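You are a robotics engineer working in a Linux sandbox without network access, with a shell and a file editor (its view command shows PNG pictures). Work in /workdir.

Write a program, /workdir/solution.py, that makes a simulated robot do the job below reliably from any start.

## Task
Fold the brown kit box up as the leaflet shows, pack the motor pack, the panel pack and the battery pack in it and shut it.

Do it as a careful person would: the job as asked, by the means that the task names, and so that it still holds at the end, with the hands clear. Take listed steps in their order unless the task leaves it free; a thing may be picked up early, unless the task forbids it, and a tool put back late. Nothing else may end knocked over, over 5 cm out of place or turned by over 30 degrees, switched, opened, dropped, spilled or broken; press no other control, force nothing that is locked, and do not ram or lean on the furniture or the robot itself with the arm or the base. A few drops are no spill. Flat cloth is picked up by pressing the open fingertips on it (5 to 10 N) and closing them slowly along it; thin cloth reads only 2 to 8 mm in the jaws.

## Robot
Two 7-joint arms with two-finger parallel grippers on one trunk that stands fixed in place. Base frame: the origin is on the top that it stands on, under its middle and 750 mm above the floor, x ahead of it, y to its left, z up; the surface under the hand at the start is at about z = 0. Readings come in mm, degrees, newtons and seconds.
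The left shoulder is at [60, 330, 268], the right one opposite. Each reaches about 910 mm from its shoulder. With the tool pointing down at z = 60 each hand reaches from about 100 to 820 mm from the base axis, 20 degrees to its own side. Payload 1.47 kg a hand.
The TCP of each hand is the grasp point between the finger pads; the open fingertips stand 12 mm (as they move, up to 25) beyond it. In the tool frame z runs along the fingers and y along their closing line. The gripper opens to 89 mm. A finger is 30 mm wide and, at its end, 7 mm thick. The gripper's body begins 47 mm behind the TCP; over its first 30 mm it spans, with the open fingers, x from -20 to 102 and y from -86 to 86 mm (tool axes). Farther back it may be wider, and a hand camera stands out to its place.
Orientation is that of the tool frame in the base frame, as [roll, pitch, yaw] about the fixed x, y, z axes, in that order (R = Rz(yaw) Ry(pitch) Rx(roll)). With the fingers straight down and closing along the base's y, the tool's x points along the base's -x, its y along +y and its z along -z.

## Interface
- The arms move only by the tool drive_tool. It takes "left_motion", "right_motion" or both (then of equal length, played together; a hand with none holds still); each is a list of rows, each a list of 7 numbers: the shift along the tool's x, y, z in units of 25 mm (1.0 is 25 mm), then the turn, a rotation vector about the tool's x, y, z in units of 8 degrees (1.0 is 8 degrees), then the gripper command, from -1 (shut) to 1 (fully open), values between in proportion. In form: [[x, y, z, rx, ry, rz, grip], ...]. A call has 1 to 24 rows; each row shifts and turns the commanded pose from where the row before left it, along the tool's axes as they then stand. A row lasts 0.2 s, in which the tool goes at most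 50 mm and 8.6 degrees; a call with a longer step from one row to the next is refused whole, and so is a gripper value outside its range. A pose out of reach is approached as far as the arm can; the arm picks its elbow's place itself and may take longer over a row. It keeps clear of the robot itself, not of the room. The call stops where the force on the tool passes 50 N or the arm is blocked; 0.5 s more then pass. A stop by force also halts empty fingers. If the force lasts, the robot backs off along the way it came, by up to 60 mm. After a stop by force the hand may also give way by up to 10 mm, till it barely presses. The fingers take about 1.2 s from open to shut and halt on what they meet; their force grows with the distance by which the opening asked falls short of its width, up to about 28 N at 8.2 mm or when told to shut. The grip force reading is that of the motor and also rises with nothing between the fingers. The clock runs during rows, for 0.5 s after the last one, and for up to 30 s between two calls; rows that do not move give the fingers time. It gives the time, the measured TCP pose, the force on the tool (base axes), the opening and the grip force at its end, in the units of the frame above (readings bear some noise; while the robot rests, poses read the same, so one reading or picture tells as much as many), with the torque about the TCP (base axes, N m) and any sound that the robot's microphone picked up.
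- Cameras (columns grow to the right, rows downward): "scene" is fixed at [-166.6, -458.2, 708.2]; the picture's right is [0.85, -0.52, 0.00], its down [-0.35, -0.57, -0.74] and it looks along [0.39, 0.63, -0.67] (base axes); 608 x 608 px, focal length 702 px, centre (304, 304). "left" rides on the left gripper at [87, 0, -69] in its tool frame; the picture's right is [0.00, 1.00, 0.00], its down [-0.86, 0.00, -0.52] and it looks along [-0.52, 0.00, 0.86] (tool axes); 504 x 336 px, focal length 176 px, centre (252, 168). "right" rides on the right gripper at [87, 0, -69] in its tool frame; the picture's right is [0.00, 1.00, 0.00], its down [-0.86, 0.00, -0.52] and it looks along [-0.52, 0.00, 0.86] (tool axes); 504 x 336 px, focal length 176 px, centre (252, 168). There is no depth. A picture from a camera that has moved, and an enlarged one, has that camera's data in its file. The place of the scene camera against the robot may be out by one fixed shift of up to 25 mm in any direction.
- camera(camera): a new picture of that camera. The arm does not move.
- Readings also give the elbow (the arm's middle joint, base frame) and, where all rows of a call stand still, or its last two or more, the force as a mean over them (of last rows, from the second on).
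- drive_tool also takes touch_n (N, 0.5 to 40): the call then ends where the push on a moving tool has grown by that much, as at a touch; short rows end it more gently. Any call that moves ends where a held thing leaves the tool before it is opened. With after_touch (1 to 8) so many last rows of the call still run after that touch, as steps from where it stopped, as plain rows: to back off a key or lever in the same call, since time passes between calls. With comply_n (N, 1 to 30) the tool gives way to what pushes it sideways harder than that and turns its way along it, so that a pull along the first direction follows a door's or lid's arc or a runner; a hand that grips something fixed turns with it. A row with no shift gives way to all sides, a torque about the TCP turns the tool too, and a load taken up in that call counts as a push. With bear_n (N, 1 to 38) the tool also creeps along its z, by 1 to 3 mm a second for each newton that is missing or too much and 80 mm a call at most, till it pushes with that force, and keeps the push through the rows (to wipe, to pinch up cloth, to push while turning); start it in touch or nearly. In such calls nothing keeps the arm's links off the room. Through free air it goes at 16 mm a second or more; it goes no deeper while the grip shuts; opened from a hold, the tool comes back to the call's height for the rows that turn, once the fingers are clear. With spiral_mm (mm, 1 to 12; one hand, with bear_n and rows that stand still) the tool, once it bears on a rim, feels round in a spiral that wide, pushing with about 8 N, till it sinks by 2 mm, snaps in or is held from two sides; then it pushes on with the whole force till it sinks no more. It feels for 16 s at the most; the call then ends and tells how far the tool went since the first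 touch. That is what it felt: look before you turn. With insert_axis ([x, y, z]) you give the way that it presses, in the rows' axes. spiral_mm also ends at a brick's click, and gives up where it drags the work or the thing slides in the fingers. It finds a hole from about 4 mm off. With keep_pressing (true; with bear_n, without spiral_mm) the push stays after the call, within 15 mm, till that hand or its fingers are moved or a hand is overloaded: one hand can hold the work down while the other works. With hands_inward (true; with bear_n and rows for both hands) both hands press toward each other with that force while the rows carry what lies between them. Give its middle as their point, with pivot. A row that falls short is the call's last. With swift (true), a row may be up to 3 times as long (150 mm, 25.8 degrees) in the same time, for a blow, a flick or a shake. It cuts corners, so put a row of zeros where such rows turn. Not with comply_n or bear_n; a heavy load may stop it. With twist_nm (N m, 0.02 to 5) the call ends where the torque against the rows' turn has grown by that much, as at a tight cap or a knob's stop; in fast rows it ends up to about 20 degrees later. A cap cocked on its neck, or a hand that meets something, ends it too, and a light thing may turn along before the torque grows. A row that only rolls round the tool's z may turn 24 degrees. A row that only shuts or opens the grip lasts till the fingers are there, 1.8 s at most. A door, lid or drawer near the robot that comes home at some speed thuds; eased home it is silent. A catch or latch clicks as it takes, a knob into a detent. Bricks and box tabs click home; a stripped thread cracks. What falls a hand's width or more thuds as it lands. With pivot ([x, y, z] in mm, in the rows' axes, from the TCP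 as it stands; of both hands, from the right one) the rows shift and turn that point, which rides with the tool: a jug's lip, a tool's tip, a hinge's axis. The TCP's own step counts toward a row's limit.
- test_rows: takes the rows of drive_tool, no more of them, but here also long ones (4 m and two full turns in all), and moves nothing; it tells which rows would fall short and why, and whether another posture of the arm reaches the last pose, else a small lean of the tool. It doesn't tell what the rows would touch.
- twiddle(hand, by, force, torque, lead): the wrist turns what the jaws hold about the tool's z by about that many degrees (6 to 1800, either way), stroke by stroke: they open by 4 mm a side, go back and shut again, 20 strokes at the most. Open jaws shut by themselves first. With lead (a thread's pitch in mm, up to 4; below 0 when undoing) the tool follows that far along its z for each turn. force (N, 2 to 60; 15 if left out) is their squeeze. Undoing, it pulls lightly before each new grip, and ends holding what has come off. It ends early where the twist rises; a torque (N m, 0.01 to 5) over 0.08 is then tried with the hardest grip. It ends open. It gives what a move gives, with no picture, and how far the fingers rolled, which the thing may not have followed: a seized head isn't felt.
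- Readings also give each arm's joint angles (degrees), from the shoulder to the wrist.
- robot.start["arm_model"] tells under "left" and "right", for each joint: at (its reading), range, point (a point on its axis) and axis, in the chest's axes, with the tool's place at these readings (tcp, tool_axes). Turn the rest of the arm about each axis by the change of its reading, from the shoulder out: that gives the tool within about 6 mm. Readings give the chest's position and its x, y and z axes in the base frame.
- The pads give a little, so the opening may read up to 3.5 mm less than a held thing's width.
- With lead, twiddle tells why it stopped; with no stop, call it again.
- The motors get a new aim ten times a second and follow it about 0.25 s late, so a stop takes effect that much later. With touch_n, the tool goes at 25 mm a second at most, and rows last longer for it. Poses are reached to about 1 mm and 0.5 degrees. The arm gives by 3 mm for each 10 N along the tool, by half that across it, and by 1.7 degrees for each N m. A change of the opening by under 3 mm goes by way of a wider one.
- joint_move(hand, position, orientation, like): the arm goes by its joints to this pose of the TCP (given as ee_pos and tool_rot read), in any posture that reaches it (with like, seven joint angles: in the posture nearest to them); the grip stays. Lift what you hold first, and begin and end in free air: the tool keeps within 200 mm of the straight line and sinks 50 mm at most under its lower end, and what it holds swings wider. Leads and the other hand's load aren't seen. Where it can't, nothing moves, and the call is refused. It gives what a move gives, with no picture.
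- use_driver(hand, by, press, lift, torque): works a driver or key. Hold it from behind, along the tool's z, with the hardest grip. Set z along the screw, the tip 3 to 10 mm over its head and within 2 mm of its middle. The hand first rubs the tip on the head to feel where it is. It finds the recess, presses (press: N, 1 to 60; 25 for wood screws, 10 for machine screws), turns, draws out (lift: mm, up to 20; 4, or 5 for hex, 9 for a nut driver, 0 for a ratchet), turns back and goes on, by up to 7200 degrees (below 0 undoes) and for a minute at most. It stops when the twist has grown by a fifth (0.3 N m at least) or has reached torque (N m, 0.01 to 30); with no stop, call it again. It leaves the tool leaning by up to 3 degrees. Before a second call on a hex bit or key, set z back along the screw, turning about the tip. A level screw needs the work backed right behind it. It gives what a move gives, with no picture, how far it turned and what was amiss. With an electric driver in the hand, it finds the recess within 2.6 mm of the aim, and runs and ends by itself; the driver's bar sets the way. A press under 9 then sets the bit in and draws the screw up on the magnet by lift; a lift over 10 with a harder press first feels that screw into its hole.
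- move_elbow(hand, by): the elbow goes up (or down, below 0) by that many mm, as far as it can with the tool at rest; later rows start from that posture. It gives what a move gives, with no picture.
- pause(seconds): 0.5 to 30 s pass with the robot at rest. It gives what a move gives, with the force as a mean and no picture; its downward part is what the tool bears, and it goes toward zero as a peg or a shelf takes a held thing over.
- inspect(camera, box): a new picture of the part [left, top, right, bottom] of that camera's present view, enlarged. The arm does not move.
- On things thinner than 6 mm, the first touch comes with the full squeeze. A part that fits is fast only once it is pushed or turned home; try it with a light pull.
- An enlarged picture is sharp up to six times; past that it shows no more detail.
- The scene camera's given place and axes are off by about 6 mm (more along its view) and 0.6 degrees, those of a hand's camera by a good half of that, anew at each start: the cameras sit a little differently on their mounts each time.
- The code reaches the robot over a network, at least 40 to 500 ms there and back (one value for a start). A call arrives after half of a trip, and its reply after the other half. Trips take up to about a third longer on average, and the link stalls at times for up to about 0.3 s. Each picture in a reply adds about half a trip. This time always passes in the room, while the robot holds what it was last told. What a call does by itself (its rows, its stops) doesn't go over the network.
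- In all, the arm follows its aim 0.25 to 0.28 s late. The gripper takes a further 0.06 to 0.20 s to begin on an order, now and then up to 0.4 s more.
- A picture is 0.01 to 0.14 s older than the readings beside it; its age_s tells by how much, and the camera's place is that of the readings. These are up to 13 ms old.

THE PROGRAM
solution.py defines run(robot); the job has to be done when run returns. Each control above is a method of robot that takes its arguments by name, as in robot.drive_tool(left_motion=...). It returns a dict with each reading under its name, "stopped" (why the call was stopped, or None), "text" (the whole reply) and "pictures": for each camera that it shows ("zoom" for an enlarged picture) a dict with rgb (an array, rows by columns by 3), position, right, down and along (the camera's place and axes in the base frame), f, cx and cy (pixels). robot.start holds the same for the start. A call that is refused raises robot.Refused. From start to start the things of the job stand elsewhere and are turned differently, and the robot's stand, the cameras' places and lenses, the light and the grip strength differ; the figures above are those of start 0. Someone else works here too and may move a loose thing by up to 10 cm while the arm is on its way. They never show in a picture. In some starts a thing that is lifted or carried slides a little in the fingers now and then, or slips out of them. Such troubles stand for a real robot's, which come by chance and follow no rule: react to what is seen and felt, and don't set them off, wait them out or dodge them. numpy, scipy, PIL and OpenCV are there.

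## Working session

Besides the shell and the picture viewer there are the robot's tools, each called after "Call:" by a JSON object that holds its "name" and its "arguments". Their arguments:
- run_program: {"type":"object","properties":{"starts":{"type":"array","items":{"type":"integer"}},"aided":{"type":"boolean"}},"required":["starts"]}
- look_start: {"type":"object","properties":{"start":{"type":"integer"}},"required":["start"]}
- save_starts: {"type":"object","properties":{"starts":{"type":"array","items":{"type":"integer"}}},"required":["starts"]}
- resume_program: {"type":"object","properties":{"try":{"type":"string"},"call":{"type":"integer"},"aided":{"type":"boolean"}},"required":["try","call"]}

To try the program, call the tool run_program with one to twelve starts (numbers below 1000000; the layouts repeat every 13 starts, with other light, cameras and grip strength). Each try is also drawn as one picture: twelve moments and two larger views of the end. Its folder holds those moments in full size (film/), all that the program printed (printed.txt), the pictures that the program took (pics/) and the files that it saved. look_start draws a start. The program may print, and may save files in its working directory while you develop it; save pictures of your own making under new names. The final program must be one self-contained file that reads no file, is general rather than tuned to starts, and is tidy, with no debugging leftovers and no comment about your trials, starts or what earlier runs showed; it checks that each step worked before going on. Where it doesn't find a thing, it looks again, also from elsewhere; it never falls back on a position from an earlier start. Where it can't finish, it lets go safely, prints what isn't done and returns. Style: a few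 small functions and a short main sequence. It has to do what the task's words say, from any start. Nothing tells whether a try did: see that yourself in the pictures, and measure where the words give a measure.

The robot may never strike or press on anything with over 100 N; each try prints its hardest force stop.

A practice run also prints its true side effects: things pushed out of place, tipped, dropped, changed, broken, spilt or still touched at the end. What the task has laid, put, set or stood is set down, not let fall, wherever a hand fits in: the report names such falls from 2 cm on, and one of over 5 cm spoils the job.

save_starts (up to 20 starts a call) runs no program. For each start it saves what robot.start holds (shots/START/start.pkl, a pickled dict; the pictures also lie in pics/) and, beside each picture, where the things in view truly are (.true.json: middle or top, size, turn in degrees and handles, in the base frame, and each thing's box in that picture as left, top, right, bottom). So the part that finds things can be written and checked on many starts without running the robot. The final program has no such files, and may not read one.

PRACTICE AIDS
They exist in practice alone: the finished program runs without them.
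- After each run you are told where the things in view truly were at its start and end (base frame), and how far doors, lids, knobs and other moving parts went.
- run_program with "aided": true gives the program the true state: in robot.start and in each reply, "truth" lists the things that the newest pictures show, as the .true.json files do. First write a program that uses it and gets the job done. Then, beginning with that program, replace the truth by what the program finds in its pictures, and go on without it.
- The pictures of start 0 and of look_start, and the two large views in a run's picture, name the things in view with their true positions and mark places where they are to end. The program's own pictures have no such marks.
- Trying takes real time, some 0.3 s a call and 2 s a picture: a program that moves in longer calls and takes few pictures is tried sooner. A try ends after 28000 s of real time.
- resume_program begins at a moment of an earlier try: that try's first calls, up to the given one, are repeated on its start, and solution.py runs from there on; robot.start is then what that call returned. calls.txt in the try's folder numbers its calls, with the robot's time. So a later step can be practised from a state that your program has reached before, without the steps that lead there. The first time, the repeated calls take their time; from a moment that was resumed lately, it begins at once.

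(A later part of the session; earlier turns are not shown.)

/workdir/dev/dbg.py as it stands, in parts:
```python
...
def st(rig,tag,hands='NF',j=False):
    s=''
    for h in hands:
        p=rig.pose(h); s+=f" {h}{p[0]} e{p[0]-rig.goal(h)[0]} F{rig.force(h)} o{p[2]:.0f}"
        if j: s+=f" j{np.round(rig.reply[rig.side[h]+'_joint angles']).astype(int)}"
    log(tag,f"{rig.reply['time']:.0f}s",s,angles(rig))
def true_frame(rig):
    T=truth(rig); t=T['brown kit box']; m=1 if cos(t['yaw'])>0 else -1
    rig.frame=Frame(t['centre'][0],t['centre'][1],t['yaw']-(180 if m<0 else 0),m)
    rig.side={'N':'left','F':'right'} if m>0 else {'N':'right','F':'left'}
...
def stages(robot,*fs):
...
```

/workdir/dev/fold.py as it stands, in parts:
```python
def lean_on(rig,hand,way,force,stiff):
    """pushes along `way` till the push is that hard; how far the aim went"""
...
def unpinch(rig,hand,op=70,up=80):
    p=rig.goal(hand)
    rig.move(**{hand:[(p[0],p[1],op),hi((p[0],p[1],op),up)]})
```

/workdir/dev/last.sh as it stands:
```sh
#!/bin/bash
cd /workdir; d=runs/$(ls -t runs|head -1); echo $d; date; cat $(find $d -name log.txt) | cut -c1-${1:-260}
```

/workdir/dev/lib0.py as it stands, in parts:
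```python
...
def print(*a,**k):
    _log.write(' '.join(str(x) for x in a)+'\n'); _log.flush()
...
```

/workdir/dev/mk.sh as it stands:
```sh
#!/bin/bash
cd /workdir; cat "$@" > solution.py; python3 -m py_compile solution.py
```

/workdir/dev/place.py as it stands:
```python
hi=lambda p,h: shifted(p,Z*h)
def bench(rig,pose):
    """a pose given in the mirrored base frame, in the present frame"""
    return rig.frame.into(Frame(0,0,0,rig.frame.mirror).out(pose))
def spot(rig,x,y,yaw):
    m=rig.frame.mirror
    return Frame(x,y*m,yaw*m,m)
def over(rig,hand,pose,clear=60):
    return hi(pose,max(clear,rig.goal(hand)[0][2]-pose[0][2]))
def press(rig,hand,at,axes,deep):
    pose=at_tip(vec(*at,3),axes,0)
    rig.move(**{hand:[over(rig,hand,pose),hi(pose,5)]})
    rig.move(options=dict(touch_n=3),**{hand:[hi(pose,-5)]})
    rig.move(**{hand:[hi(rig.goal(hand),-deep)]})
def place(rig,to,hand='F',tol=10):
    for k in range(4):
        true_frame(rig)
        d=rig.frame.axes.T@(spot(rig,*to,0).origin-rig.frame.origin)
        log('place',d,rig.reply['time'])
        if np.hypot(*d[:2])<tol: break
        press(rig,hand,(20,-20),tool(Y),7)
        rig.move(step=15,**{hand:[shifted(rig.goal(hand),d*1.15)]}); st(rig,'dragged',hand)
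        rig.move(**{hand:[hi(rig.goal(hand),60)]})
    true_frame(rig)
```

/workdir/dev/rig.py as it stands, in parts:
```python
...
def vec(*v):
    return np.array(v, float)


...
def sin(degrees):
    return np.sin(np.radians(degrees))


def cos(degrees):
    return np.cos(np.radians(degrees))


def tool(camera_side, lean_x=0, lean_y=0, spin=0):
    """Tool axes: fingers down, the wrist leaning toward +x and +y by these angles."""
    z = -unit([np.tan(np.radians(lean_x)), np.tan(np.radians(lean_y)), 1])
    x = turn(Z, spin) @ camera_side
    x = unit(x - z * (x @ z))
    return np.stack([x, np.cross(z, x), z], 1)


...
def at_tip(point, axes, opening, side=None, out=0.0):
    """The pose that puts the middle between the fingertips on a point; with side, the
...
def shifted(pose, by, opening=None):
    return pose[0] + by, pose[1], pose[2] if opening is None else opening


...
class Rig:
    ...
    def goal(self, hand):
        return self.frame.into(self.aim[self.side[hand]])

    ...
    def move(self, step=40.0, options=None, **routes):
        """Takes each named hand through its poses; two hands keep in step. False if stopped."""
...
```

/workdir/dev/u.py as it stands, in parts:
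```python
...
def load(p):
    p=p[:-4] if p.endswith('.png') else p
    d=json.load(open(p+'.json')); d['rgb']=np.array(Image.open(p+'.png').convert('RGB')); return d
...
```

```bash
cd /workdir && ls runs | tail -5; ls runs/042_start3 runs/042_start3/pics | head -60; dev/last.sh; tail -30 runs/042_start3/calls.txt | cut -c1-150; ls pics
```

```text
038_start3
039_start3
040_start3
041_start3
042_start3
runs/042_start3:
calls.txt
film
film.png
log.txt
pics
printed.txt
solution.py

runs/042_start3/pics:
110_scene.json
110_scene.png
135_zoom.json
135_zoom.png
runs/042_start3
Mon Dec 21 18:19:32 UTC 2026
up 146s  F[-47.  -76.4  89.9] e[-1.   0.6 -0.2] F[-0.9 -2.9  2. ] o20 fw=91 iw=30 nfe=96 ns=68 fbe=76 ffe=90 fs=90 wt=10 box[0 2 2] -1 t0
astride 148s  F[-82.1 -73.2  62. ] e[0.  0.8 0.6] F[-0.2 -4.6  3.8] o89 fw=91 iw=38 nbe=-11 nfe=99 ns=69 fbe=76 ffe=90 fs=90 wt=13 box[0 2 2] -1 t0
side in 149s  F[-74.4 -71.7  69. ] e[-1.4  1.3  1.2] F[-3.2 -3.9  5. ] o67 fw=91 iw=47 nbe=-11 nfe=90 ns=89 fbe=76 ffe=90 fs=90 wt=16 box[0 2 2] -1 t0
flat 151s  F[-72.2 -67.5  67.8] e[-0.9 -0.5  3.1] F[-1.4 -7.7  8.3] o65 fw=90 iw=57 nbe=-11 nfe=90 ns=90 fbe=76 ffe=90 fs=90 wt=30 box[0 3 2] -2 t0
press 152s  F[-71.  -65.2  66.9] e[-0.2  0.8  5. ] F[ -2.1 -10.6  16.5] o66 fw=91 iw=46 nbe=-11 nfe=91 ns=90 fbe=76 ffe=91 fs=90 wt=45 box[0 3 2] -2 t0
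lean 4 12.6 156s  F[-70.2 -62.   61.1] e[ 0.6  4.  11.8] F[ -1.6 -12.1  26.9] o68 fw=91 iw=26 nbe=-11 nfe=94 ns=90 fbe=76 ffe=94 fs=90 wt=86 box[0 4 2] -2 t0
==== roll done, calls 11
N off 158s  N[ 95.9  33.7 107.8] e[0. 0. 0.] F[-0.7 -1.3  0.2] o30 F[-70.  -61.5  61.1] e[ 0.8  4.5 11.8] F[ -2.3 -10.3  26.3] o68 fw=91 iw=26 nbe=-11 nfe=94 ns=90 fbe=76 ffe=94 fs=90 wt=87 box[0 4 2] -2 t0
N over 161s  N[ 62.8 -46.4  73.1] e[0. 0. 0.] F[0.5 0.2 0.1] o58 j[ 99 -24 -57 160 -34  39  78] F[-70.  -61.1  61.1] e[ 0.8  4.9 11.8] F[-2.3 -9.2 26.7] o68 j[ 82   6   1 142 -24  30   8] fw=91 iw=26 nbe=-11 nfe=94 ns=90 fbe=76 ffe=94 fs=90 wt=88 box[0 4 2] -2
roll 163s  N[ 58.4 -46.1  58.6] e[0. 0. 0.] F[-0.4  0.2  0.7] o52 F[-70.  -61.   61.1] e[ 0.8  5.  11.8] F[-1.8 -9.7 24.9] o68 fw=91 iw=26 nbe=-11 nfe=94 ns=90 fbe=76 ffe=94 fs=90 wt=88 box[1 5 2] -2 t0
roll 164s  N[ 60.7 -53.4  50.1] e[0. 0. 0.] F[-0.9  0.8  1. ] o42 F[-70.1 -60.9  61.2] e[ 0.7  5.1 11.9] F[-1.8 -9.  25.2] o68 fw=91 iw=38 nbe=-11 nfe=94 ns=90 fbe=76 ffe=93 fs=90 wt=91 box[1 5 2] -2 t0
roll 165s  N[ 59.9 -58.8  42.3] e[-0.1  0.7 -0.5] F[1.4 2.9 1.4] o30 F[-70.  -60.8  61.1] e[ 0.8  5.2 11.8] F[-2.2 -7.7 24.4] o68 fw=91 iw=56 nbe=-11 nfe=92 ns=90 fbe=76 ffe=92 fs=90 wt=95 box[1 5 2] -2 t0
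roll 167s  N[ 60.  -60.7  40.5] e[-0.   5.3  1.4] F[-0.1 16.6 15.4] o24 F[-69.9 -61.4  60.9] e[ 0.9  4.6 11.6] F[-1.8 -9.1 25.7] o68 fw=90 iw=61 nbe=-11 nfe=90 ns=90 fbe=76 ffe=90 fs=90 wt=96 box[1 4 2] -2 t0
squeezed 168s  N[ 59.9 -62.1  40.6] e[-0.1  5.9  2.2] F[-0.2 20.1 20.6] o23 F[-69.6 -62.6  60.4] e[ 1.2  3.4 11.1] F[-2.  -9.4 25.1] o68 fw=89 iw=63 nbe=-11 nfe=90 ns=90 fbe=76 ffe=90 fs=90 wt=96 box[1 4 2] -2 t0
   ! 19 stopped in row 2 (right hand): the held thing left the tool; the commanded pose is now the measured one
free 172s  N[ 60.7 -68.5 119.3] e[0. 0. 0.] F[-0.6 -0.3 -1.3] o31 F[-70.5 -68.5 106.7] e[ 0.1  0.1 -0.2] F[0.  0.2 0.2] o63 bw=2 fw=88 iw=57 nbe=-11 nfe=89 ns=89 fbe=76 ffe=89 fs=89 wt=84 box[ 11 -11  48] -1 t17
==== lock done, calls 21
74 131.0 s inspect
75 133.3 s drive_tool
76 133.4 s camera
77 134.3 s drive_tool
78 135.3 s drive_tool
79 138.6 s drive_tool
80 139.6 s drive_tool
81 139.7 s camera
82 143.0 s drive_tool
83 145.8 s drive_tool
84 148.0 s drive_tool
85 149.2 s drive_tool
86 150.8 s drive_tool
87 152.3 s drive_tool
88 153.1 s drive_tool
89 153.9 s drive_tool
90 154.7 s drive_tool
91 155.5 s drive_tool
92 156.3 s drive_tool
93 158.2 s drive_tool
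94 161.4 s drive_tool
95 162.8 s drive_tool
96 164.0 s drive_tool
97 165.0 s drive_tool
98 166.7 s drive_tool
99 168.1 s drive_tool
100 169.2 s drive_tool
101 170.5 s drive_tool
102 172.0 s drive_tool
103 172.1 s inspect
```

View /workdir/start0/pics/000_scene.png

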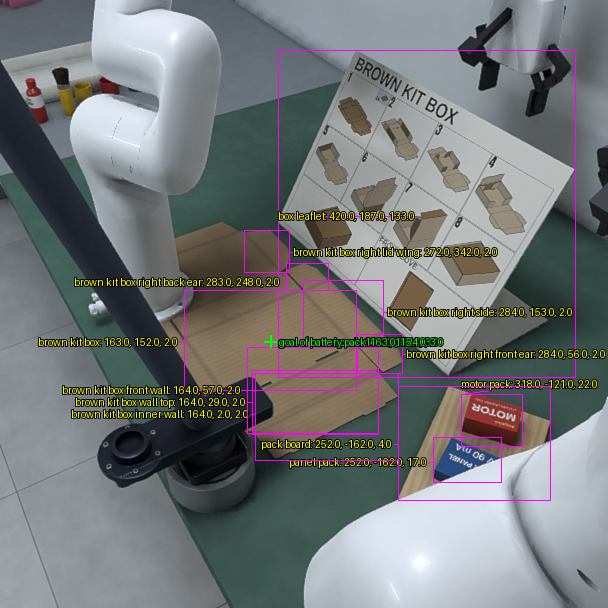

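```bash
cd /workdir && cat dev/maps.py dev/kin.py dev/u.py dev/m.py; python3 dev/maps.py; cat shots/3/pics/*scene*.true.json | python3 -c "
import json,sys
d=json.load(sys.stdin)
for t in (d if isinstance(d,list) else d.get('things',d)): print(t)
"
```

```text
import sys; sys.path.insert(0,'/workdir/dev')
from u import *
import pickle
res=2.0; X0,X1,Y0,Y1=-300,700,-700,700
ims=[]
for n in range(13):
    pics=[load(f) for f in sorted(glob.glob(f'/workdir/shots/{n}/pics/*.png'))]
    T={}
    for f in glob.glob(f'/workdir/shots/{n}/pics/*.true.json'):
        for t in json.load(open(f))['things']: T[t['name']]=t
    m=1 if np.cos(np.radians(T['brown kit box']['yaw']))>0 else -1
    # image: up=+x, left=+y (canonical)
    out=np.zeros((int((X1-X0)/res),int((Y1-Y0)/res),3),np.uint8)
    for p in sorted(pics,key=lambda p:-p['f']):
        im,ok=plane(p,(X1,Y1*m,0),(0,-m,0),(-1,0,0),Y1-Y0,X1-X0,res)
        if p['f']<400: 
            ok&=out.sum(2)==0
        out[ok]=im[ok]
    px=lambda x,y:(int((Y1-y)/res),int((X1-x)/res))
    for k,c in (('brown kit box',(255,255,0)),('pack board',(255,128,0)),('box leaflet',(255,0,255)),('motor pack',(255,0,0)),('panel pack',(0,0,255)),('battery pack',(0,255,0))):
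        if k not in T: continue
        t=T[k]; a=np.radians(t['yaw']); R=np.array([[np.cos(a),-np.sin(a)],[np.sin(a),np.cos(a)]])
        P=[R@(np.array(t['size'][:2])*s/2)+t['centre'][:2] for s in ((1,1),(1,-1),(-1,-1),(-1,1))]
        cv2.polylines(out,[np.array([px(p[0],p[1]*m) for p in P])],True,c,2)
        if k in('pack board','box leaflet'): print(n,k,[(int(p[0]),int(p[1]*m)) for p in P])
    for c,r in (((0,0),50),((60,330),63),((60,-330),63)): cv2.circle(out,px(*c),int(r/res),(0,255,255),2)
    cv2.putText(out,str(n),(10,40),0,1.4,(255,255,255),3)
    ims.append(cv2.resize(out,None,fx=.7,fy=.7,interpolation=cv2.INTER_AREA))
ims+= [ims[0]*0]*3
Image.fromarray(np.vstack([np.hstack(ims[i:i+4]) for i in range(0,16,4)])).save('/tmp/maps.png')
import numpy as np, pickle
from scipy.spatial.transform import Rotation as Rot
S=pickle.load(open('/workdir/shots/0/start.pkl','rb'))
def rv(a,t):
    K=np.array([[0,-a[2],a[1]],[a[2],0,-a[0]],[-a[1],a[0],0]]); return np.eye(3)+np.sin(t)*K+(1-np.cos(t))*K@K
class Arm:
    def __init__(s,h):
        m=S['arm_model'][h]; s.at=np.radians(m['at']); s.rng=np.radians(m['range']); o=np.array([0,0,268.])
        s.pt=np.array(m['point'])+o; s.ax=np.array(m['axis']); s.ax/=np.linalg.norm(s.ax,axis=1)[:,None]; s.tcp=np.array(m['tcp'])+o; s.R0=np.array(m['tool_axes']).T
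    def fk(s,q):
        R=np.eye(3); t=np.zeros(3); P=[];Ax=[]
        for i in range(7):
            P.append(R@s.pt[i]+t); Ax.append(R@s.ax[i])
            r=rv(s.ax[i],q[i]-s.at[i]); t=t+R@(s.pt[i]-r@s.pt[i]); R=R@r
        return R@s.tcp+t,R@s.R0,np.array(P),np.array(Ax)
    def ik(s,p,R,q0,it=80):
        q=np.array(q0,float)
        for k in range(it):
            x,Q,P,Ax=s.fk(q); e=np.r_[(p-x)/300,Rot.from_matrix(R@Q.T).as_rotvec()]
            if np.linalg.norm(e)<1e-3: return q
            J=np.r_[np.cross(Ax,x-P).T/300,Ax.T]
            d=J.T@np.linalg.solve(J@J.T+1e-3*np.eye(6),e); d*=min(1,0.4/np.abs(d).max())
            q=np.clip(q+d,s.rng[:,0],s.rng[:,1])
        return None
import json, numpy as np, cv2, glob
from PIL import Image
def load(p):
    p=p[:-4] if p.endswith('.png') else p
    d=json.load(open(p+'.json')); d['rgb']=np.array(Image.open(p+'.png').convert('RGB')); return d
def proj(pic,P):
    d=np.asarray(P,float)-np.array(pic['position'])
    z=d@np.array(pic['along'])
    return np.stack([pic['cx']+pic['f']*(d@np.array(pic['right']))/z, pic['cy']+pic['f']*(d@np.array(pic['down']))/z],-1),z
def plane(pic,o,ex,ey,w,h,res):
    u,v=np.meshgrid(np.arange(int(w/res))*res,np.arange(int(h/res))*res)
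    P=np.array(o)+u[...,None]*np.array(ex)+v[...,None]*np.array(ey)
    uv,z=proj(pic,P); uv=(uv-0.5).astype(np.float32)
    H,W=pic['rgb'].shape[:2]
    ok=(z>0)&(uv[...,0]>=0)&(uv[...,0]<=W-1)&(uv[...,1]>=0)&(uv[...,1]<=H-1)
    return cv2.remap(pic['rgb'],uv[...,0],uv[...,1],cv2.INTER_CUBIC),ok
import sys,glob,os
from PIL import Image, ImageDraw
# montage: m.py [run] pattern cols size
run=sys.argv[1]
if run=='-': run=sorted(glob.glob('/workdir/runs/*'),key=os.path.getmtime)[-1]
else: run=glob.glob(f'/workdir/runs/{run}*')[0]
pat=sys.argv[2]; cols=int(sys.argv[3]); sz=int(sys.argv[4])
fs=sorted(glob.glob(f'{run}/{pat}'))
if len(sys.argv)>5: fs=eval('fs['+sys.argv[5]+']')
ims=[Image.open(f).convert('RGB') for f in fs]
h=int(sz*ims[0].height/ims[0].width)
W=Image.new('RGB',(sz*cols,h*((len(ims)+cols-1)//cols)))
for i,(f,m) in enumerate(zip(fs,ims)):
    k=min(sz/m.width,h/m.height); m=m.resize((int(m.width*k),int(m.height*k)),Image.LANCZOS); ImageDraw.Draw(m).text((3,3),os.path.basename(f),fill=(255,255,0)); W.paste(m,((i%cols)*sz,(i//cols)*h))
W.save('/tmp/m.png'); print(run,len(fs))
0 pack board [(115, -170), (319, -43), (388, -153), (184, -280)]
0 box leaflet [(523, -19), (330, -26), (316, 393), (509, 400)]
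1 pack board [(274, -140), (344, -369), (219, -407), (149, -178)]
1 box leaflet [(541, -258), (358, -198), (488, 200), (671, 140)]
2 pack board [(285, -521), (83, -651), (12, -542), (214, -412)]
2 box leaflet [(496, -419), (311, -366), (427, 37), (612, -15)]
3 pack board [(405, -155), (183, -245), (134, -124), (356, -34)]
3 box leaflet [(601, 18), (410, -11), (344, 403), (535, 433)]
4 pack board [(7, -465), (243, -419), (268, -546), (32, -592)]
4 box leaflet [(599, -346), (407, -366), (364, 50), (556, 70)]
5 pack board [(5, -115), (244, -140), (230, -270), (-8, -245)]
5 box leaflet [(545, -82), (352, -89), (338, 330), (531, 337)]
6 pack board [(75, -704), (248, -537), (158, -443), (-14, -610)]
8 pack board [(123, -74), (136, -314), (266, -307), (253, -67)]
9 pack board [(14, -262), (254, -257), (251, -127), (11, -132)]
10 pack board [(240, -262), (215, -23), (85, -37), (110, -276)]
11 pack board [(294, -222), (55, -252), (39, -123), (278, -93)]
11 box leaflet [(557, -197), (365, -217), (322, 199), (514, 219)]
12 pack board [(236, -424), (446, -541), (383, -655), (173, -538)]
12 box leaflet [(585, -292), (399, -342), (290, 62), (476, 112)]
{'name': 'brown kit box', 'centre': [174.0, 145.0, 2.0], 'size': [193.0, 143.0, 3.0], 'yaw': -12.0, 'tilt': 0, 'foot_top_z': [0.0, 3.0], 'box': [180, 252, 313, 351]}
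{'name': 'motor pack', 'centre': [197.0, -169.0, 22.0], 'size': [62.0, 40.0, 28.0], 'yaw': -63.0, 'tilt': 0, 'foot_top_z': [8.0, 36.0], 'box': [329, 425, 382, 476]}
{'name': 'brown kit box inside', 'top': [174.0, 147.0, 3.0], 'size': [166.0, 106.0], 'yaw': -12.0}
{'name': 'panel pack', 'centre': [270.0, -140.0, 17.0], 'size': [74.0, 52.0, 18.0], 'yaw': -72.0, 'tilt': 0, 'foot_top_z': [8.0, 26.0], 'box': [356, 382, 417, 442]}
{'name': 'battery pack', 'centre': [342.0, -111.0, 18.0], 'size': [56.0, 33.0, 19.0], 'yaw': -60.0, 'tilt': 0, 'foot_top_z': [8.0, 27.0], 'box': [394, 355, 438, 393]}
{'name': 'box leaflet', 'centre': [473.0, 211.0, 133.0], 'size': [420.0, 193.0, 265.0], 'yaw': -81.0, 'tilt': 0, 'foot_top_z': [0.0, 265.0], 'box': [265, 8, 528, 311]}
{'name': 'brown kit box right back ear', 'centre': [312.0, 213.0, 2.0], 'handles': [[312.0, 234.0, 2.0]], 'moves': 'turns', 'axis': [0.98, -0.21, 0.0], 'pivot': [307.0, 187.0, 2.0], 'now': 0.0, 'shut_open': [90.0, 0.0], 'box': [282, 225, 314, 253]}
{'name': 'brown kit box right side', 'centre': [292.0, 120.0, 2.0], 'moves': 'turns', 'axis': [-0.21, -0.98, 0.0], 'pivot': [268.0, 125.0, 2.0], 'now': 0.0, 'shut_open': [90.0, 0.0], 'box': [289, 247, 340, 319]}
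{'name': 'brown kit box right lid wing', 'centre': [321.0, 307.0, 2.0], 'handles': [[337.0, 315.0, 2.0]], 'moves': 'turns', 'axis': [-0.21, -0.98, 0.0], 'pivot': [303.0, 308.0, 2.0], 'now': 0.0, 'shut_open': [90.0, 0.0], 'box': [261, 181, 292, 229]}
{'name': 'pack board', 'centre': [270.0, -140.0, 4.0], 'size': [130.0, 240.0, 8.0], 'yaw': -68.0, 'tilt': 0, 'foot_top_z': [0.0, 8.0], 'box': [302, 335, 464, 506]}
{'name': 'brown kit box right front ear', 'centre': [272.0, 25.0, 2.0], 'handles': [[263.0, 3.0, 2.0]], 'moves': 'turns', 'axis': [-0.98, 0.21, 0.0], 'pivot': [278.0, 53.0, 2.0], 'now': -0.0, 'shut_open': [90.0, 0.0], 'box': [314, 312, 346, 350]}
{'name': 'brown kit box back wall', 'centre': [194.0, 239.0, 2.0], 'moves': 'turns', 'axis': [0.98, -0.21, 0.0], 'pivot': [189.0, 215.0, 2.0], 'now': -0.0, 'shut_open': [90.0, 0.0], 'box': [176, 231, 288, 279]}
{'name': 'brown kit box lid', 'centre': [213.0, 327.0, 2.0], 'moves': 'turns', 'axis': [0.98, -0.21, 0.0], 'pivot': [199.0, 262.0, 2.0], 'now': 0.0, 'shut_open': [90.0, 0.0], 'box': [164, 178, 279, 256]}
{'name': 'brown kit box lid flap', 'centre': [231.0, 411.0, 2.0], 'handles': [[234.0, 423.0, 2.0]], 'moves': 'turns', 'axis': [0.98, -0.21, 0.0], 'pivot': [227.0, 392.0, 2.0], 'now': 0.0, 'shut_open': [90.0, 0.0], 'box': [167, 165, 257, 199]}
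{'name': 'brown kit box front wall', 'centre': [154.0, 52.0, 2.0], 'moves': 'turns', 'axis': [-0.98, 0.21, 0.0], 'pivot': [159.0, 75.0, 2.0], 'now': -0.0, 'shut_open': [90.0, 0.0], 'box': [198, 320, 322, 372]}
{'name': 'brown kit box wall top', 'centre': [148.0, 25.0, 2.0], 'moves': 'turns', 'axis': [-0.98, 0.21, 0.0], 'pivot': [149.0, 28.0, 2.0], 'now': -0.0, 'shut_open': [90.0, 0.0], 'box': [222, 346, 321, 376]}
```

View /tmp/maps.png

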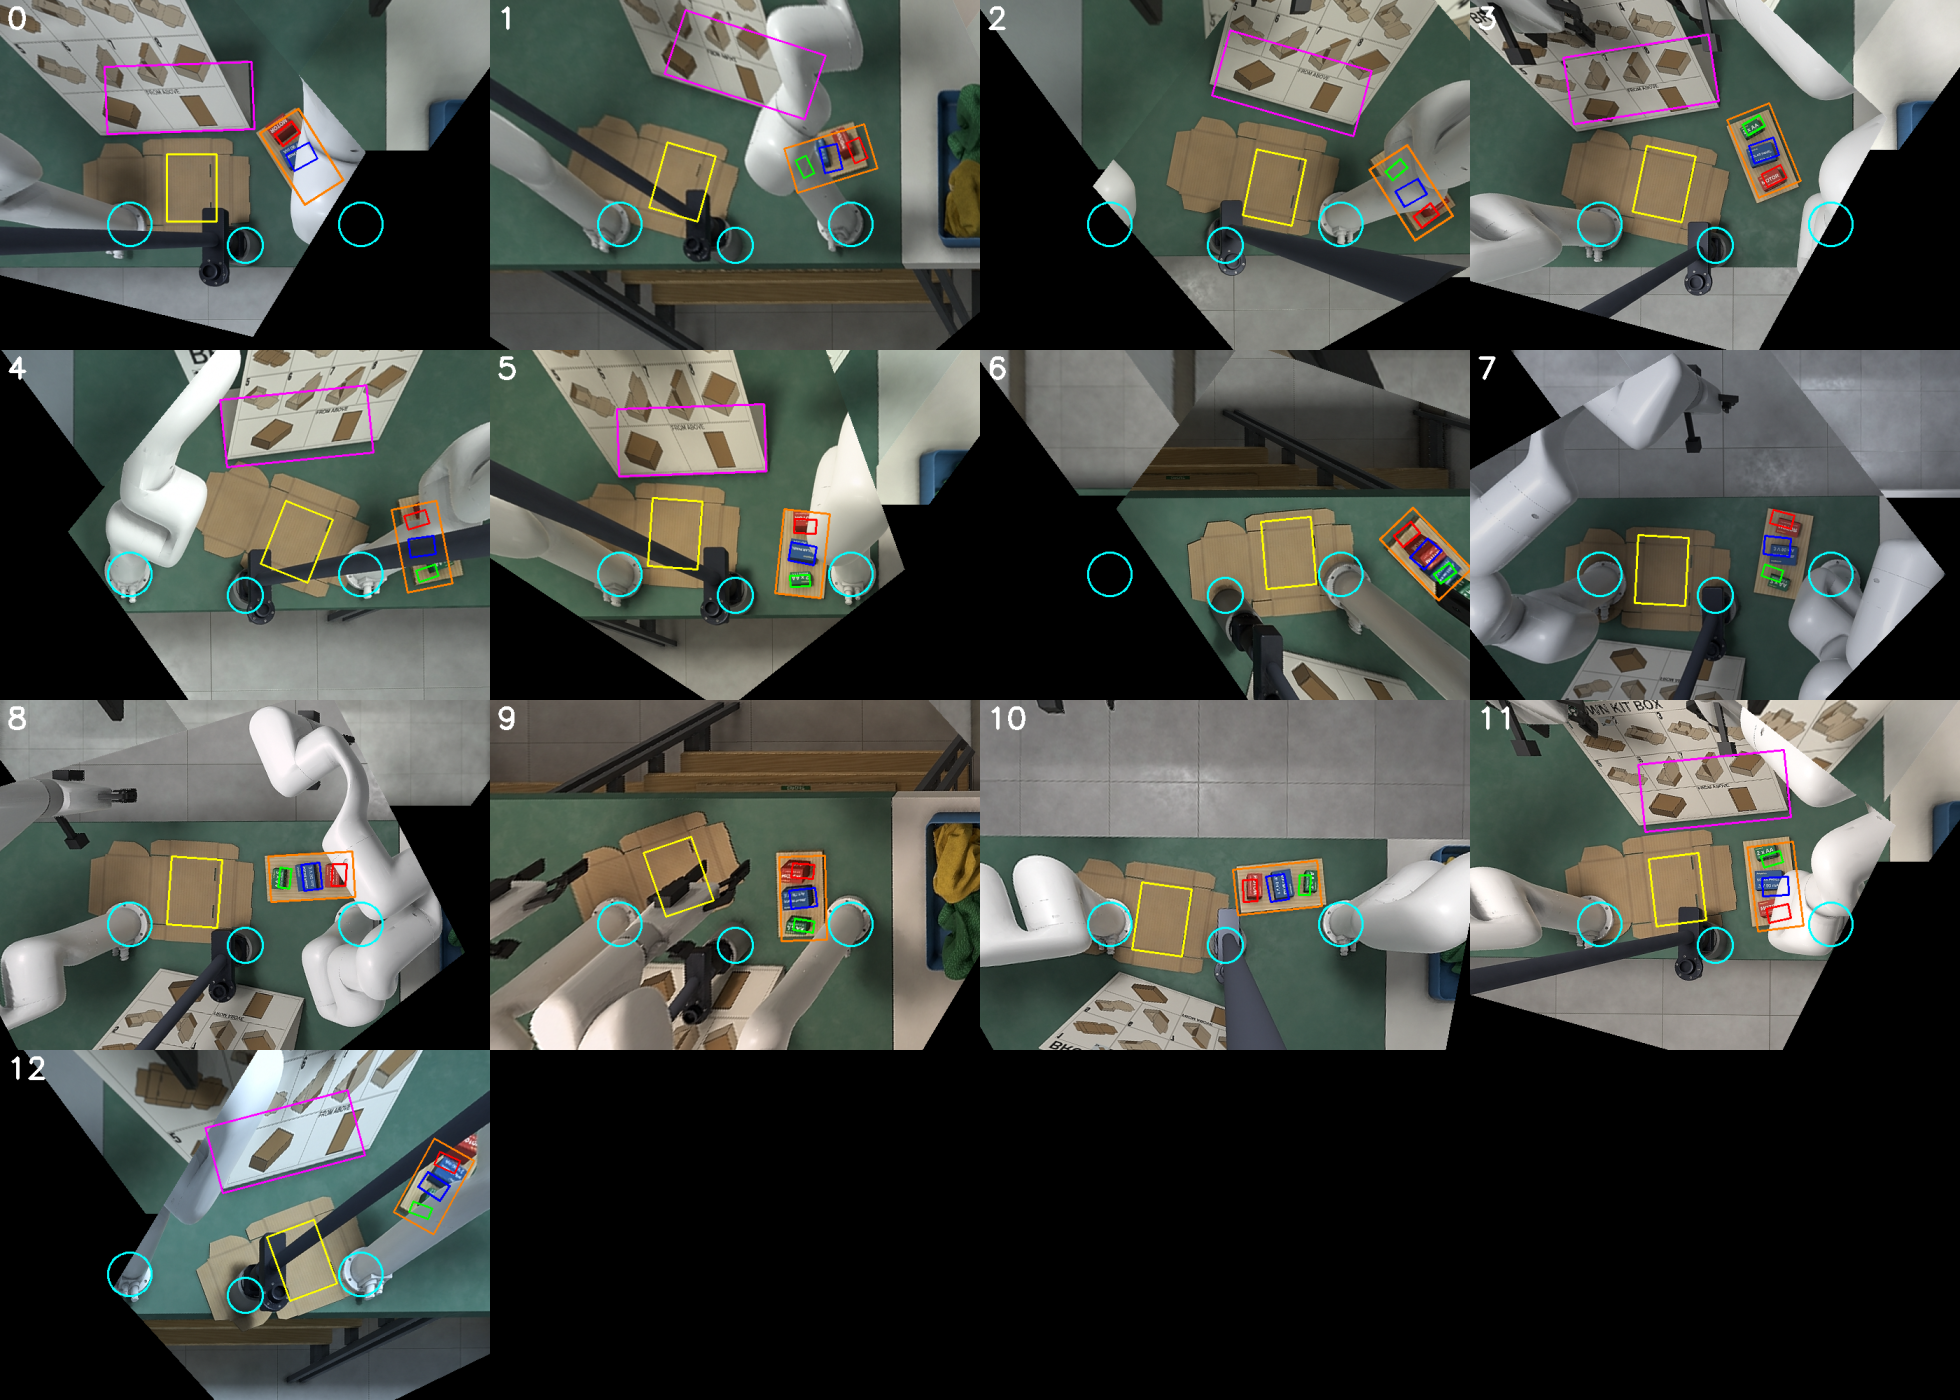

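```bash
cd /workdir && cat > dev/s5.py <<'EOF'
def lock(rig):
    true_frame(rig)
    def T(a,r,gap=3):
        y=-64.5+r*sin(a)-1.5*cos(a); z=49.3+r*cos(a)+1.5*sin(a)
        return at_tip(vec(60,y,z),tool(X),y+73+gap,Y)
    rig.move(N=[T(a,33) for a in (105,120,135,145)],step=5); st(rig,'roll')
    rig.move(F=[hi(rig.goal('F'),9)]); st(rig,'eased')
    rig.move(N=[T(155,31,1),T(163,30,1)],step=3); st(rig,'roll')
    rig.move(N=[T(170,29,1),T(176,28,1)],step=3); st(rig,'roll')
    p=rig.goal('N')
    rig.move(N=[shifted(p,0,0)]*3); st(rig,'squeezed')
    rig.move(F=[hi(rig.goal('F'),-9)]); st(rig,'pressed')
    rig.move(F=[hi(rig.goal('F'),14)]); st(rig,'eased')
    p=rig.goal('F'); rig.move(F=[shifted(p,0,89),shifted(p,Z*70,89)]); st(rig,'F off')
    unpinch(rig,'N',30); st(rig,'free')
def run(robot):
    stages(robot,lock)
EOF
dev/mk.sh dev/rig.py dev/dbg.py dev/place.py dev/fold.py dev/s2.py dev/s5.py
```

```text
(no output)
```

Call:
{"name": "resume_program", "arguments": {"try": "042_start3", "call": 94, "aided": true}}

```text
start 3: the program ran to its end; ended at 176 s after 12 calls; force stops 0; side effects: kit box front is still touched; kit box inner is still touched; picture: runs/043_start3/film.png
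truly, at the start (base frame, mm): brown kit box middle [174.0, 145.0, 2.0], turned -12.0 degrees; motor pack middle [197.0, -169.0, 22.0], turned -63.0 degrees; brown kit box inside top [174.0, 147.0, 3.0], turned -12.0 degrees; panel pack middle [270.0, -140.0, 17.0], turned -72.0 degrees; battery pack middle [342.0, -111.0, 18.0], turned -60.0 degrees; box leaflet middle [473.0, 211.0, 133.0], turned -81.0 degrees; brown kit box right back ear middle [312.0, 213.0, 2.0], turned to 0.0 degrees (shut 90.0, open 0.0); brown kit box right side middle [292.0, 120.0, 2.0], turned to 0.0 degrees (shut 90.0, open 0.0); brown kit box right lid wing middle [321.0, 307.0, 2.0], turned to 0.0 degrees (shut 90.0, open 0.0); pack board middle [270.0, -140.0, 4.0], turned -68.0 degrees; brown kit box right front ear middle [272.0, 25.0, 2.0], turned to -0.0 degrees (shut 90.0, open 0.0); brown kit box back wall middle [194.0, 239.0, 2.0], turned to -0.0 degrees (shut 90.0, open 0.0); brown kit box lid middle [213.0, 327.0, 2.0], turned to 0.0 degrees (shut 90.0, open 0.0); brown kit box lid flap middle [231.0, 411.0, 2.0], turned to 0.0 degrees (shut 90.0, open 0.0); brown kit box front wall middle [154.0, 52.0, 2.0], turned to -0.0 degrees (shut 90.0, open 0.0); brown kit box wall top middle [148.0, 25.0, 2.0], turned to -0.0 degrees (shut 90.0, open 0.0)
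truly, at the end (base frame, mm): brown kit box middle [201.0, 137.0, 53.0], turned 4.0 degrees; motor pack middle [197.0, -169.0, 22.0], turned -63.0 degrees; brown kit box inside top [201.0, 139.0, 55.0], turned 4.0 degrees; panel pack middle [270.0, -140.0, 17.0], turned -72.0 degrees; battery pack middle [342.0, -111.0, 18.0], turned -60.0 degrees; brown kit box right front ear middle [268.0, 79.0, 99.0], turned to 89.3 degrees (shut 90.0, open 0.0); brown kit box wall top middle [198.0, 76.0, 114.0], turned to 76.6 degrees (shut 90.0, open 0.0); brown kit box left front ear middle [133.0, 69.0, 82.0], turned to 89.3 degrees (shut 90.0, open 0.0); brown kit box inner wall middle [199.0, 95.0, 97.0], turned to 55.0 degrees (shut 90.0, open 0.0); brown kit box front wall middle [201.0, 70.0, 90.0], turned to 86.9 degrees (shut 90.0, open 0.0); brown kit box right side middle [294.0, 149.0, 90.0], turned to 87.7 degrees (shut 90.0, open 0.0); brown kit box left side middle [101.0, 134.0, 64.0], turned to 87.7 degrees (shut 90.0, open 0.0); brown kit box right back ear middle [264.0, 220.0, 73.0], turned to 75.7 degrees (shut 90.0, open 0.0); brown kit box back wall middle [196.0, 231.0, 37.0], turned to 1.6 degrees (shut 90.0, open 0.0); box leaflet middle [473.0, 211.0, 133.0], turned -81.0 degrees; pack board middle [270.0, -140.0, 4.0], turned -68.0 degrees
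truly, parts that move: brown kit box right back ear turns from 90 (shut) to 0 (open) degrees: 0 at the start, 0 to 75.9 on the way, 75.7 at the end; brown kit box right side turns from 90 (shut) to 0 (open) degrees: 0 at the start, 0 to 90 on the way, 87.7 at the end; brown kit box right lid wing turns from 90 (shut) to 0 (open) degrees: 0 at the start, 0 to 0.1 on the way, 0.1 at the end; brown kit box right front ear turns from 90 (shut) to 0 (open) degrees: -0 at the start, -0 to 94.4 on the way, 89.3 at the end; brown kit box back wall turns from 90 (shut) to 0 (open) degrees: -0 at the start, -0 to 1.6 on the way, 1.6 at the end; brown kit box lid turns from 90 (shut) to 0 (open) degrees: 0 at the start, 0 to 0 on the way, -0 at the end; brown kit box lid flap turns from 90 (shut) to 0 (open) degrees: 0 at the start, 0 to 0 on the way, 0 at the end; brown kit box front wall turns from 90 (shut) to 0 (open) degrees: -0 at the start, -0 to 90.7 on the way, 86.9 at the end
```

```bash
cd /workdir && dev/last.sh
```

```text
runs/043_start3
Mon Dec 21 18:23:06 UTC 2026
roll 164s  N[ 58.4 -60.   48.6] e[-1.6  0.2  0.8] F[-0.4  0.9  2.5] o32 F[-68.2 -67.4  60.8] e[-0.1  0.3 -0.1] F[-2.1 -8.9 25.2] o68 fw=91 iw=50 nfe=93 ns=90 fbe=76 ffe=93 fs=90 wt=93 box[0 0 2] 0 t0
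eased 166s  N[ 58.8 -59.2  47.9] e[-1.2  0.9  0.1] F[1.5 2.1 0.8] o32 F[-67.2 -69.6  61.3] e[ 0.9 -1.9 -8.6] F[ 1.4 -1.4  7.9] o70 fw=90 iw=49 nfe=92 ns=90 fbe=76 ffe=92 fs=90 wt=93 box[0 0 2] 0 t0
roll 167s  N[ 58.4 -62.8  46.6] e[-1.6  1.3  0.5] F[-1.5  2.   2.9] o20 F[-67.5 -69.8  61.2] e[ 0.6 -2.  -8.7] F[ 0.7 -3.   6.6] o70 fw=90 iw=61 nfe=90 ns=90 fbe=76 ffe=90 fs=90 wt=96 box[0 0 2] 0 t0
roll 168s  N[ 58.3 -64.7  46.3] e[-1.7  2.8 -0.2] F[1.3 6.3 3.9] o20 F[-67.1 -70.9  60.9] e[ 1.  -3.2 -9. ] F[ 0.8 -4.4  8.6] o70 fw=89 iw=64 nfe=90 ns=90 fbe=76 ffe=90 fs=90 wt=95 box[0 0 2] 0 t0
squeezed 169s  N[ 57.8 -65.2  46.3] e[-2.2  2.3 -0.2] F[0.7 4.9 3.6] o20 F[-67.4 -70.8  60.9] e[ 0.7 -3.1 -9. ] F[-0.5 -3.7  8.6] o70 fw=89 iw=65 nfe=90 ns=90 fbe=76 ffe=90 fs=90 wt=95 box[0 0 2] -1 t0
pressed 170s  N[ 57.7 -65.2  46.6] e[-2.3  2.3  0.1] F[1.1 4.7 3.2] o20 F[-66.1 -69.9  58.7] e[ 2.  -2.1 -2.2] F[  0.7 -10.5  22.2] o74 fw=89 iw=66 nfe=90 ns=90 fbe=76 ffe=90 fs=90 wt=94 box[0 0 2] -1 t0
   ! 7 stopped in row 1 (right hand): the held thing left the tool; the commanded pose is now the measured one
eased 172s  N[ 58.4 -66.9  47.4] e[0.2 0.1 0.2] F[ 0.1 -0.2  2.3] o18 F[-68.1 -67.8  74.9] e[0. 0. 0.] F[ 0.2  0.1 -0.8] o68 fw=89 iw=72 nfe=90 ns=90 fbe=76 ffe=90 fs=89 wt=90 box[ 1 -2  2] -1 t0
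F off 174s  N[ 58.3 -66.9  47.3] e[0.1 0.1 0.1] F[-0.1  0.2  1.8] o18 F[-68.8 -67.9 145.8] e[-0.7 -0.1  0.9] F[ 1.5 -1.6 -0.6] o89 fw=89 iw=73 nfe=90 ns=90 fbe=76 ffe=90 fs=89 wt=89 box[ 1 -2  2] -1 t0
free 176s  N[ 58.3 -65.3 126.2] e[0. 0. 0.] F[ 0.3  0.5 -0.2] o31 F[-68.8 -67.8 146.3] e[-0.7  0.   1.4] F[ 0.6 -0.   0.6] o89 bw=2 fw=87 iw=55 nfe=89 ns=88 fbe=76 ffe=89 fs=88 wt=77 box[  5 -13  53] 0 t13
==== lock done, calls 10
```

```bash
cd /workdir && cat > dev/s5.py <<'EOF'
def lock(rig):
    true_frame(rig)
    unpinch(rig,'N',30,70); st(rig,'N off')
    true_frame(rig)
    def T(a,r,gap=3):
        y=-66+r*sin(a)-1.5*cos(a); z=53+r*cos(a)+1.5*sin(a)
        return at_tip(vec(60,y,z),tool(X),max(11,y+73+gap),Y)
    rig.move(N=[hi(T(85,33,10),50),T(85,33,10)]); st(rig,'N over')
    rig.move(N=[T(a,33) for a in (105,120,135,145)],step=5); st(rig,'roll')
    rig.move(N=[T(155,33,1),T(163,33,1)],step=3); st(rig,'roll')
    rig.move(N=[T(170,33,1),T(178,33,1)],step=3); st(rig,'roll')
    p=rig.goal('N')
    rig.move(N=[shifted(p,0,0)]*3); st(rig,'squeezed')
    rig.move(N=[shifted(p,0,12)]*3); st(rig,'loose')
    lean_on(rig,'F',-Z,28,2.6); st(rig,'pressed')
    rig.move(N=[shifted(p,0,0)]*3); st(rig,'squeezed')
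    rig.move(F=[hi(rig.goal('F'),14)]); st(rig,'eased')
    p=rig.goal('F'); rig.move(F=[shifted(p,0,89),shifted(p,Z*70,89)]); st(rig,'F off')
    p=rig.goal('N'); rig.move(N=[shifted(p,0,40)]*2); st(rig,'free')
def run(robot):
    stages(robot,lock)
EOF
dev/mk.sh dev/rig.py dev/dbg.py dev/place.py dev/fold.py dev/s2.py dev/s5.py
```

```text
(no output)
```

Call:
{"name": "resume_program", "arguments": {"try": "042_start3", "call": 87, "aided": true}}

```text
start 3: the program ran to its end; ended at 180 s after 19 calls; force stops 0; side effects: kit box inner is still touched; picture: runs/044_start3/film.png
truly, at the start (base frame, mm): brown kit box middle [174.0, 145.0, 2.0], turned -12.0 degrees; motor pack middle [197.0, -169.0, 22.0], turned -63.0 degrees; brown kit box inside top [174.0, 147.0, 3.0], turned -12.0 degrees; panel pack middle [270.0, -140.0, 17.0], turned -72.0 degrees; battery pack middle [342.0, -111.0, 18.0], turned -60.0 degrees; box leaflet middle [473.0, 211.0, 133.0], turned -81.0 degrees; brown kit box right back ear middle [312.0, 213.0, 2.0], turned to 0.0 degrees (shut 90.0, open 0.0); brown kit box right side middle [292.0, 120.0, 2.0], turned to 0.0 degrees (shut 90.0, open 0.0); brown kit box right lid wing middle [321.0, 307.0, 2.0], turned to 0.0 degrees (shut 90.0, open 0.0); pack board middle [270.0, -140.0, 4.0], turned -68.0 degrees; brown kit box right front ear middle [272.0, 25.0, 2.0], turned to -0.0 degrees (shut 90.0, open 0.0); brown kit box back wall middle [194.0, 239.0, 2.0], turned to -0.0 degrees (shut 90.0, open 0.0); brown kit box lid middle [213.0, 327.0, 2.0], turned to 0.0 degrees (shut 90.0, open 0.0); brown kit box lid flap middle [231.0, 411.0, 2.0], turned to 0.0 degrees (shut 90.0, open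 0.0); brown kit box front wall middle [154.0, 52.0, 2.0], turned to -0.0 degrees (shut 90.0, open 0.0); brown kit box wall top middle [148.0, 25.0, 2.0], turned to -0.0 degrees (shut 90.0, open 0.0)
truly, at the end (base frame, mm): brown kit box middle [197.0, 148.0, 2.0], turned 4.0 degrees; motor pack middle [197.0, -169.0, 22.0], turned -63.0 degrees; brown kit box inside top [197.0, 150.0, 3.0], turned 4.0 degrees; panel pack middle [270.0, -140.0, 17.0], turned -72.0 degrees; battery pack middle [342.0, -111.0, 18.0], turned -60.0 degrees; brown kit box right front ear middle [270.0, 84.0, 27.0], turned to 89.4 degrees (shut 90.0, open 0.0); brown kit box wall top middle [202.0, 78.0, 50.0], turned to 76.5 degrees (shut 90.0, open 0.0); brown kit box inner wall middle [201.0, 97.0, 33.0], turned to 65.3 degrees (shut 90.0, open 0.0); brown kit box front wall middle [202.0, 76.0, 26.0], turned to 87.3 degrees (shut 90.0, open 0.0); brown kit box right side middle [294.0, 154.0, 26.0], turned to 87.9 degrees (shut 90.0, open 0.0); brown kit box left front ear middle [134.0, 76.0, 27.0], turned to 89.4 degrees (shut 90.0, open 0.0); brown kit box left side middle [100.0, 142.0, 26.0], turned to 87.9 degrees (shut 90.0, open 0.0); brown kit box right back ear middle [264.0, 228.0, 26.0], turned to 75.7 degrees (shut 90.0, open 0.0); brown kit box back wall middle [191.0, 244.0, 2.0], turned to 0.0 degrees (shut 90.0, open 0.0); pack board middle [270.0, -140.0, 4.0], turned -68.0 degrees; box leaflet middle [473.0, 211.0, 133.0], turned -81.0 degrees
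truly, parts that move: brown kit box right back ear turns from 90 (shut) to 0 (open) degrees: 0 at the start, 0 to 75.9 on the way, 75.7 at the end; brown kit box right side turns from 90 (shut) to 0 (open) degrees: 0 at the start, 0 to 89.8 on the way, 87.9 at the end; brown kit box right lid wing turns from 90 (shut) to 0 (open) degrees: 0 at the start, 0 to 0.1 on the way, 0.1 at the end; brown kit box right front ear turns from 90 (shut) to 0 (open) degrees: -0 at the start, -0 to 90.8 on the way, 89.4 at the end; brown kit box back wall turns from 90 (shut) to 0 (open) degrees: -0 at the start, -0 to 0.2 on the way, 0 at the end; brown kit box lid turns from 90 (shut) to 0 (open) degrees: 0 at the start, 0 to 0 on the way, -0 at the end; brown kit box lid flap turns from 90 (shut) to 0 (open) degrees: 0 at the start, 0 to 0 on the way, 0 at the end; brown kit box front wall turns from 90 (shut) to 0 (open) degrees: -0 at the start, -0 to 90.6 on the way, 87.3 at the end
```

```bash
cd /workdir && dev/last.sh
```

```text
runs/044_start3
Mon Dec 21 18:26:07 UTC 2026
N off 154s  N[ 96.3  35.6 108.1] e[0. 0. 0.] F[ 0.3 -0.6 -0.1] o30 F[-68.5 -67.9  67.5] e[0.5 3.1 0.3] F[-0.4 -3.9 11.8] o65 fw=90 iw=46 nfe=90 ns=90 fbe=76 ffe=91 fs=90 wt=43 box[1 3 2] 0 t0
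N over 158s  N[ 59.  -59.9  80.2] e[0. 0. 0.] F[-0.4  0.7 -0.5] o50 F[-69.7 -70.8  67.6] e[0.5 3.1 0.4] F[-0.2 -3.5 11.2] o65 fw=90 iw=46 nfe=90 ns=90 fbe=76 ffe=91 fs=90 wt=43 box[0 0 2] 0 t0
   ! 3 stopped in row 8 (right hand): the held thing left the tool; the commanded pose is now the measured one
roll 161s  N[ 60.3 -61.2  54.1] e[ 0.3 -0.2  2.5] F[ 1.2 -0.5  2.7] o32 F[-70.4 -69.8  65.7] e[ 0.  -0.8 -0.4] F[-0.4  0.3  0.5] o63 fw=88 iw=57 nfe=90 ns=90 fbe=76 ffe=90 fs=88 wt=79 box[ 1 -2  2] 0 t0
roll 163s  N[ 60.1 -64.4  49.2] e[0.1 0.  2.2] F[ 2.2 -0.6  2. ] o21 F[-70.3 -69.5  65.6] e[ 0.2 -0.5 -0.5] F[-0.5  0.8 -1.1] o63 fw=89 iw=64 nfe=90 ns=90 fbe=76 ffe=91 fs=89 wt=92 box[ 1 -1  2] 0 t0
roll 165s  N[ 60.4 -68.2  48.2] e[0.4 0.7 3.1] F[-0.3  3.7 10.2] o18 F[-70.1 -69.6  65.5] e[ 0.4 -0.6 -0.6] F[-0.1 -1.2 -0.1] o63 fw=89 iw=68 nfe=90 ns=90 fbe=76 ffe=90 fs=90 wt=93 box[ 1 -3  2] 0 t0
squeezed 166s  N[ 60.5 -68.4  48.2] e[0.5 0.5 3.1] F[-1.6  1.4  9.3] o18 F[-70.1 -69.6  65.5] e[ 0.4 -0.6 -0.6] F[ 0.4 -1.6  0. ] o63 fw=89 iw=70 nfe=90 ns=90 fbe=76 ffe=90 fs=89 wt=91 box[ 1 -3  2] 0 t0
loose 168s  N[ 60.7 -68.   49.1] e[0. 0. 0.] F[ 0.3 -0.3  0.9] o17 F[-70.1 -69.6  65.6] e[ 0.4 -0.6 -0.5] F[-0.6  0.  -0.3] o63 fw=89 iw=77 nfe=90 ns=90 fbe=76 ffe=90 fs=89 wt=87 box[ 1 -2  2] 0 t0
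lean 4 20.0 172s  F[-67.  -67.4  58.7] e[ 3.5  1.6 12.6] F[  2.  -11.6  28.1] o72 fw=89 iw=77 nfe=90 ns=90 fbe=76 ffe=90 fs=89 wt=87 box[ 1 -2  2] 0 t0
pressed 172s  N[ 60.4 -67.4  48.7] e[-0.3  0.6 -0.4] F[0.7 3.3 0.9] o17 F[-67.  -67.4  58.7] e[ 3.5  1.6 12.6] F[  2.  -11.6  28.1] o72 fw=89 iw=77 nfe=90 ns=90 fbe=76 ffe=90 fs=89 wt=87 box[ 1 -2  2] 0 t0
squeezed 174s  N[ 60.4 -67.3  48.7] e[0.4 1.6 3.6] F[-1.4 15.7 26. ] o17 F[-66.6 -67.5  58.4] e[ 3.9  1.4 12.3] F[ 2.9 -9.5 26.3] o72 fw=89 iw=76 nfe=90 ns=90 fbe=76 ffe=90 fs=89 wt=87 box[ 1 -2  2] 0 t0
   ! 14 stopped in row 1 (right hand): the held thing left the tool; the commanded pose is now the measured one
eased 176s  N[ 60.2 -68.1  49. ] e[ 0.   0.4 -0.1] F[ 1.5 -0.1 -0.7] o16 F[-69.6 -68.3  62.7] e[0.8 0.6 2.6] F[ 0.1 -1.7  5.4] o67 fw=89 iw=81 nfe=90 ns=89 fbe=76 ffe=90 fs=89 wt=84 box[ 1 -2  2] 0 t0
F off 178s  N[ 60.2 -68.2  49.4] e[0.  0.3 0.3] F[ 0.1 -0.6  2. ] o16 F[-70.6 -69.5 130.1] e[0. 0. 0.] F[-0.1  0.2 -0.1] o89 fw=89 iw=84 nfe=90 ns=89 fbe=76 ffe=90 fs=89 wt=82 box[ 1 -2  2] 0 t0
free 180s  N[ 60.3 -67.9  48.8] e[0. 0. 0.] F[0.5 0.3 1.3] o40 F[-70.6 -69.4 130.1] e[0.  0.1 0. ] F[-0.  -0.4  0. ] o89 fw=87 iw=65 nfe=89 ns=88 fbe=76 ffe=89 fs=88 wt=76 box[ 1 -4  2] 0 t0
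==== lock done, calls 17
```

```bash
cd /workdir && cat > dev/s5.py <<'EOF'
def lock(rig):
    true_frame(rig)
    unpinch(rig,'N',30,70); st(rig,'N off')
    true_frame(rig)
    P=lambda y,z,gap=2: at_tip(vec(55,y,z),tool(X),y+73+gap,Y)
    def T(a,r,gap=2):
        return P(-65+r*sin(a)-1.5*cos(a),50+r*cos(a)+1.5*sin(a),gap)
    rig.move(N=[hi(T(80,38,10),50),T(80,38,10)]); st(rig,'N over')
    rig.move(N=[T(a,r) for a,r in ((100,38),(115,39),(130,40),(140,42))],step=5); st(rig,'roll')
    rig.move(N=[P(-37,12),P(-39,6.5)],step=3); st(rig,'deep')
    rig.move(N=[P(-46,6.5,0)],step=3); st(rig,'roll')
    rig.move(N=[P(-54,7,0),P(-62,7,0)],step=3); st(rig,'roll')
    p=rig.goal('N')
    rig.move(N=[shifted(p,0,0)]*3); st(rig,'squeezed')
    rig.move(N=[shifted(p,0,11)]*3); st(rig,'loose')
    lean_on(rig,'F',-Z,28,2.6); st(rig,'pressed')
    rig.move(N=[shifted(p,0,0)]*3); st(rig,'squeezed')
    rig.move(F=[hi(rig.goal('F'),14)]); st(rig,'eased')
    p=rig.goal('F'); rig.move(F=[shifted(p,0,89),shifted(p,Z*70,89)]); st(rig,'F off')
    p=rig.goal('N'); rig.move(N=[shifted(p,0,40)]*2); st(rig,'free')
def run(robot):
    stages(robot,lock)
EOF
dev/mk.sh dev/rig.py dev/dbg.py dev/place.py dev/fold.py dev/s2.py dev/s5.py
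```

```text
(no output)
```

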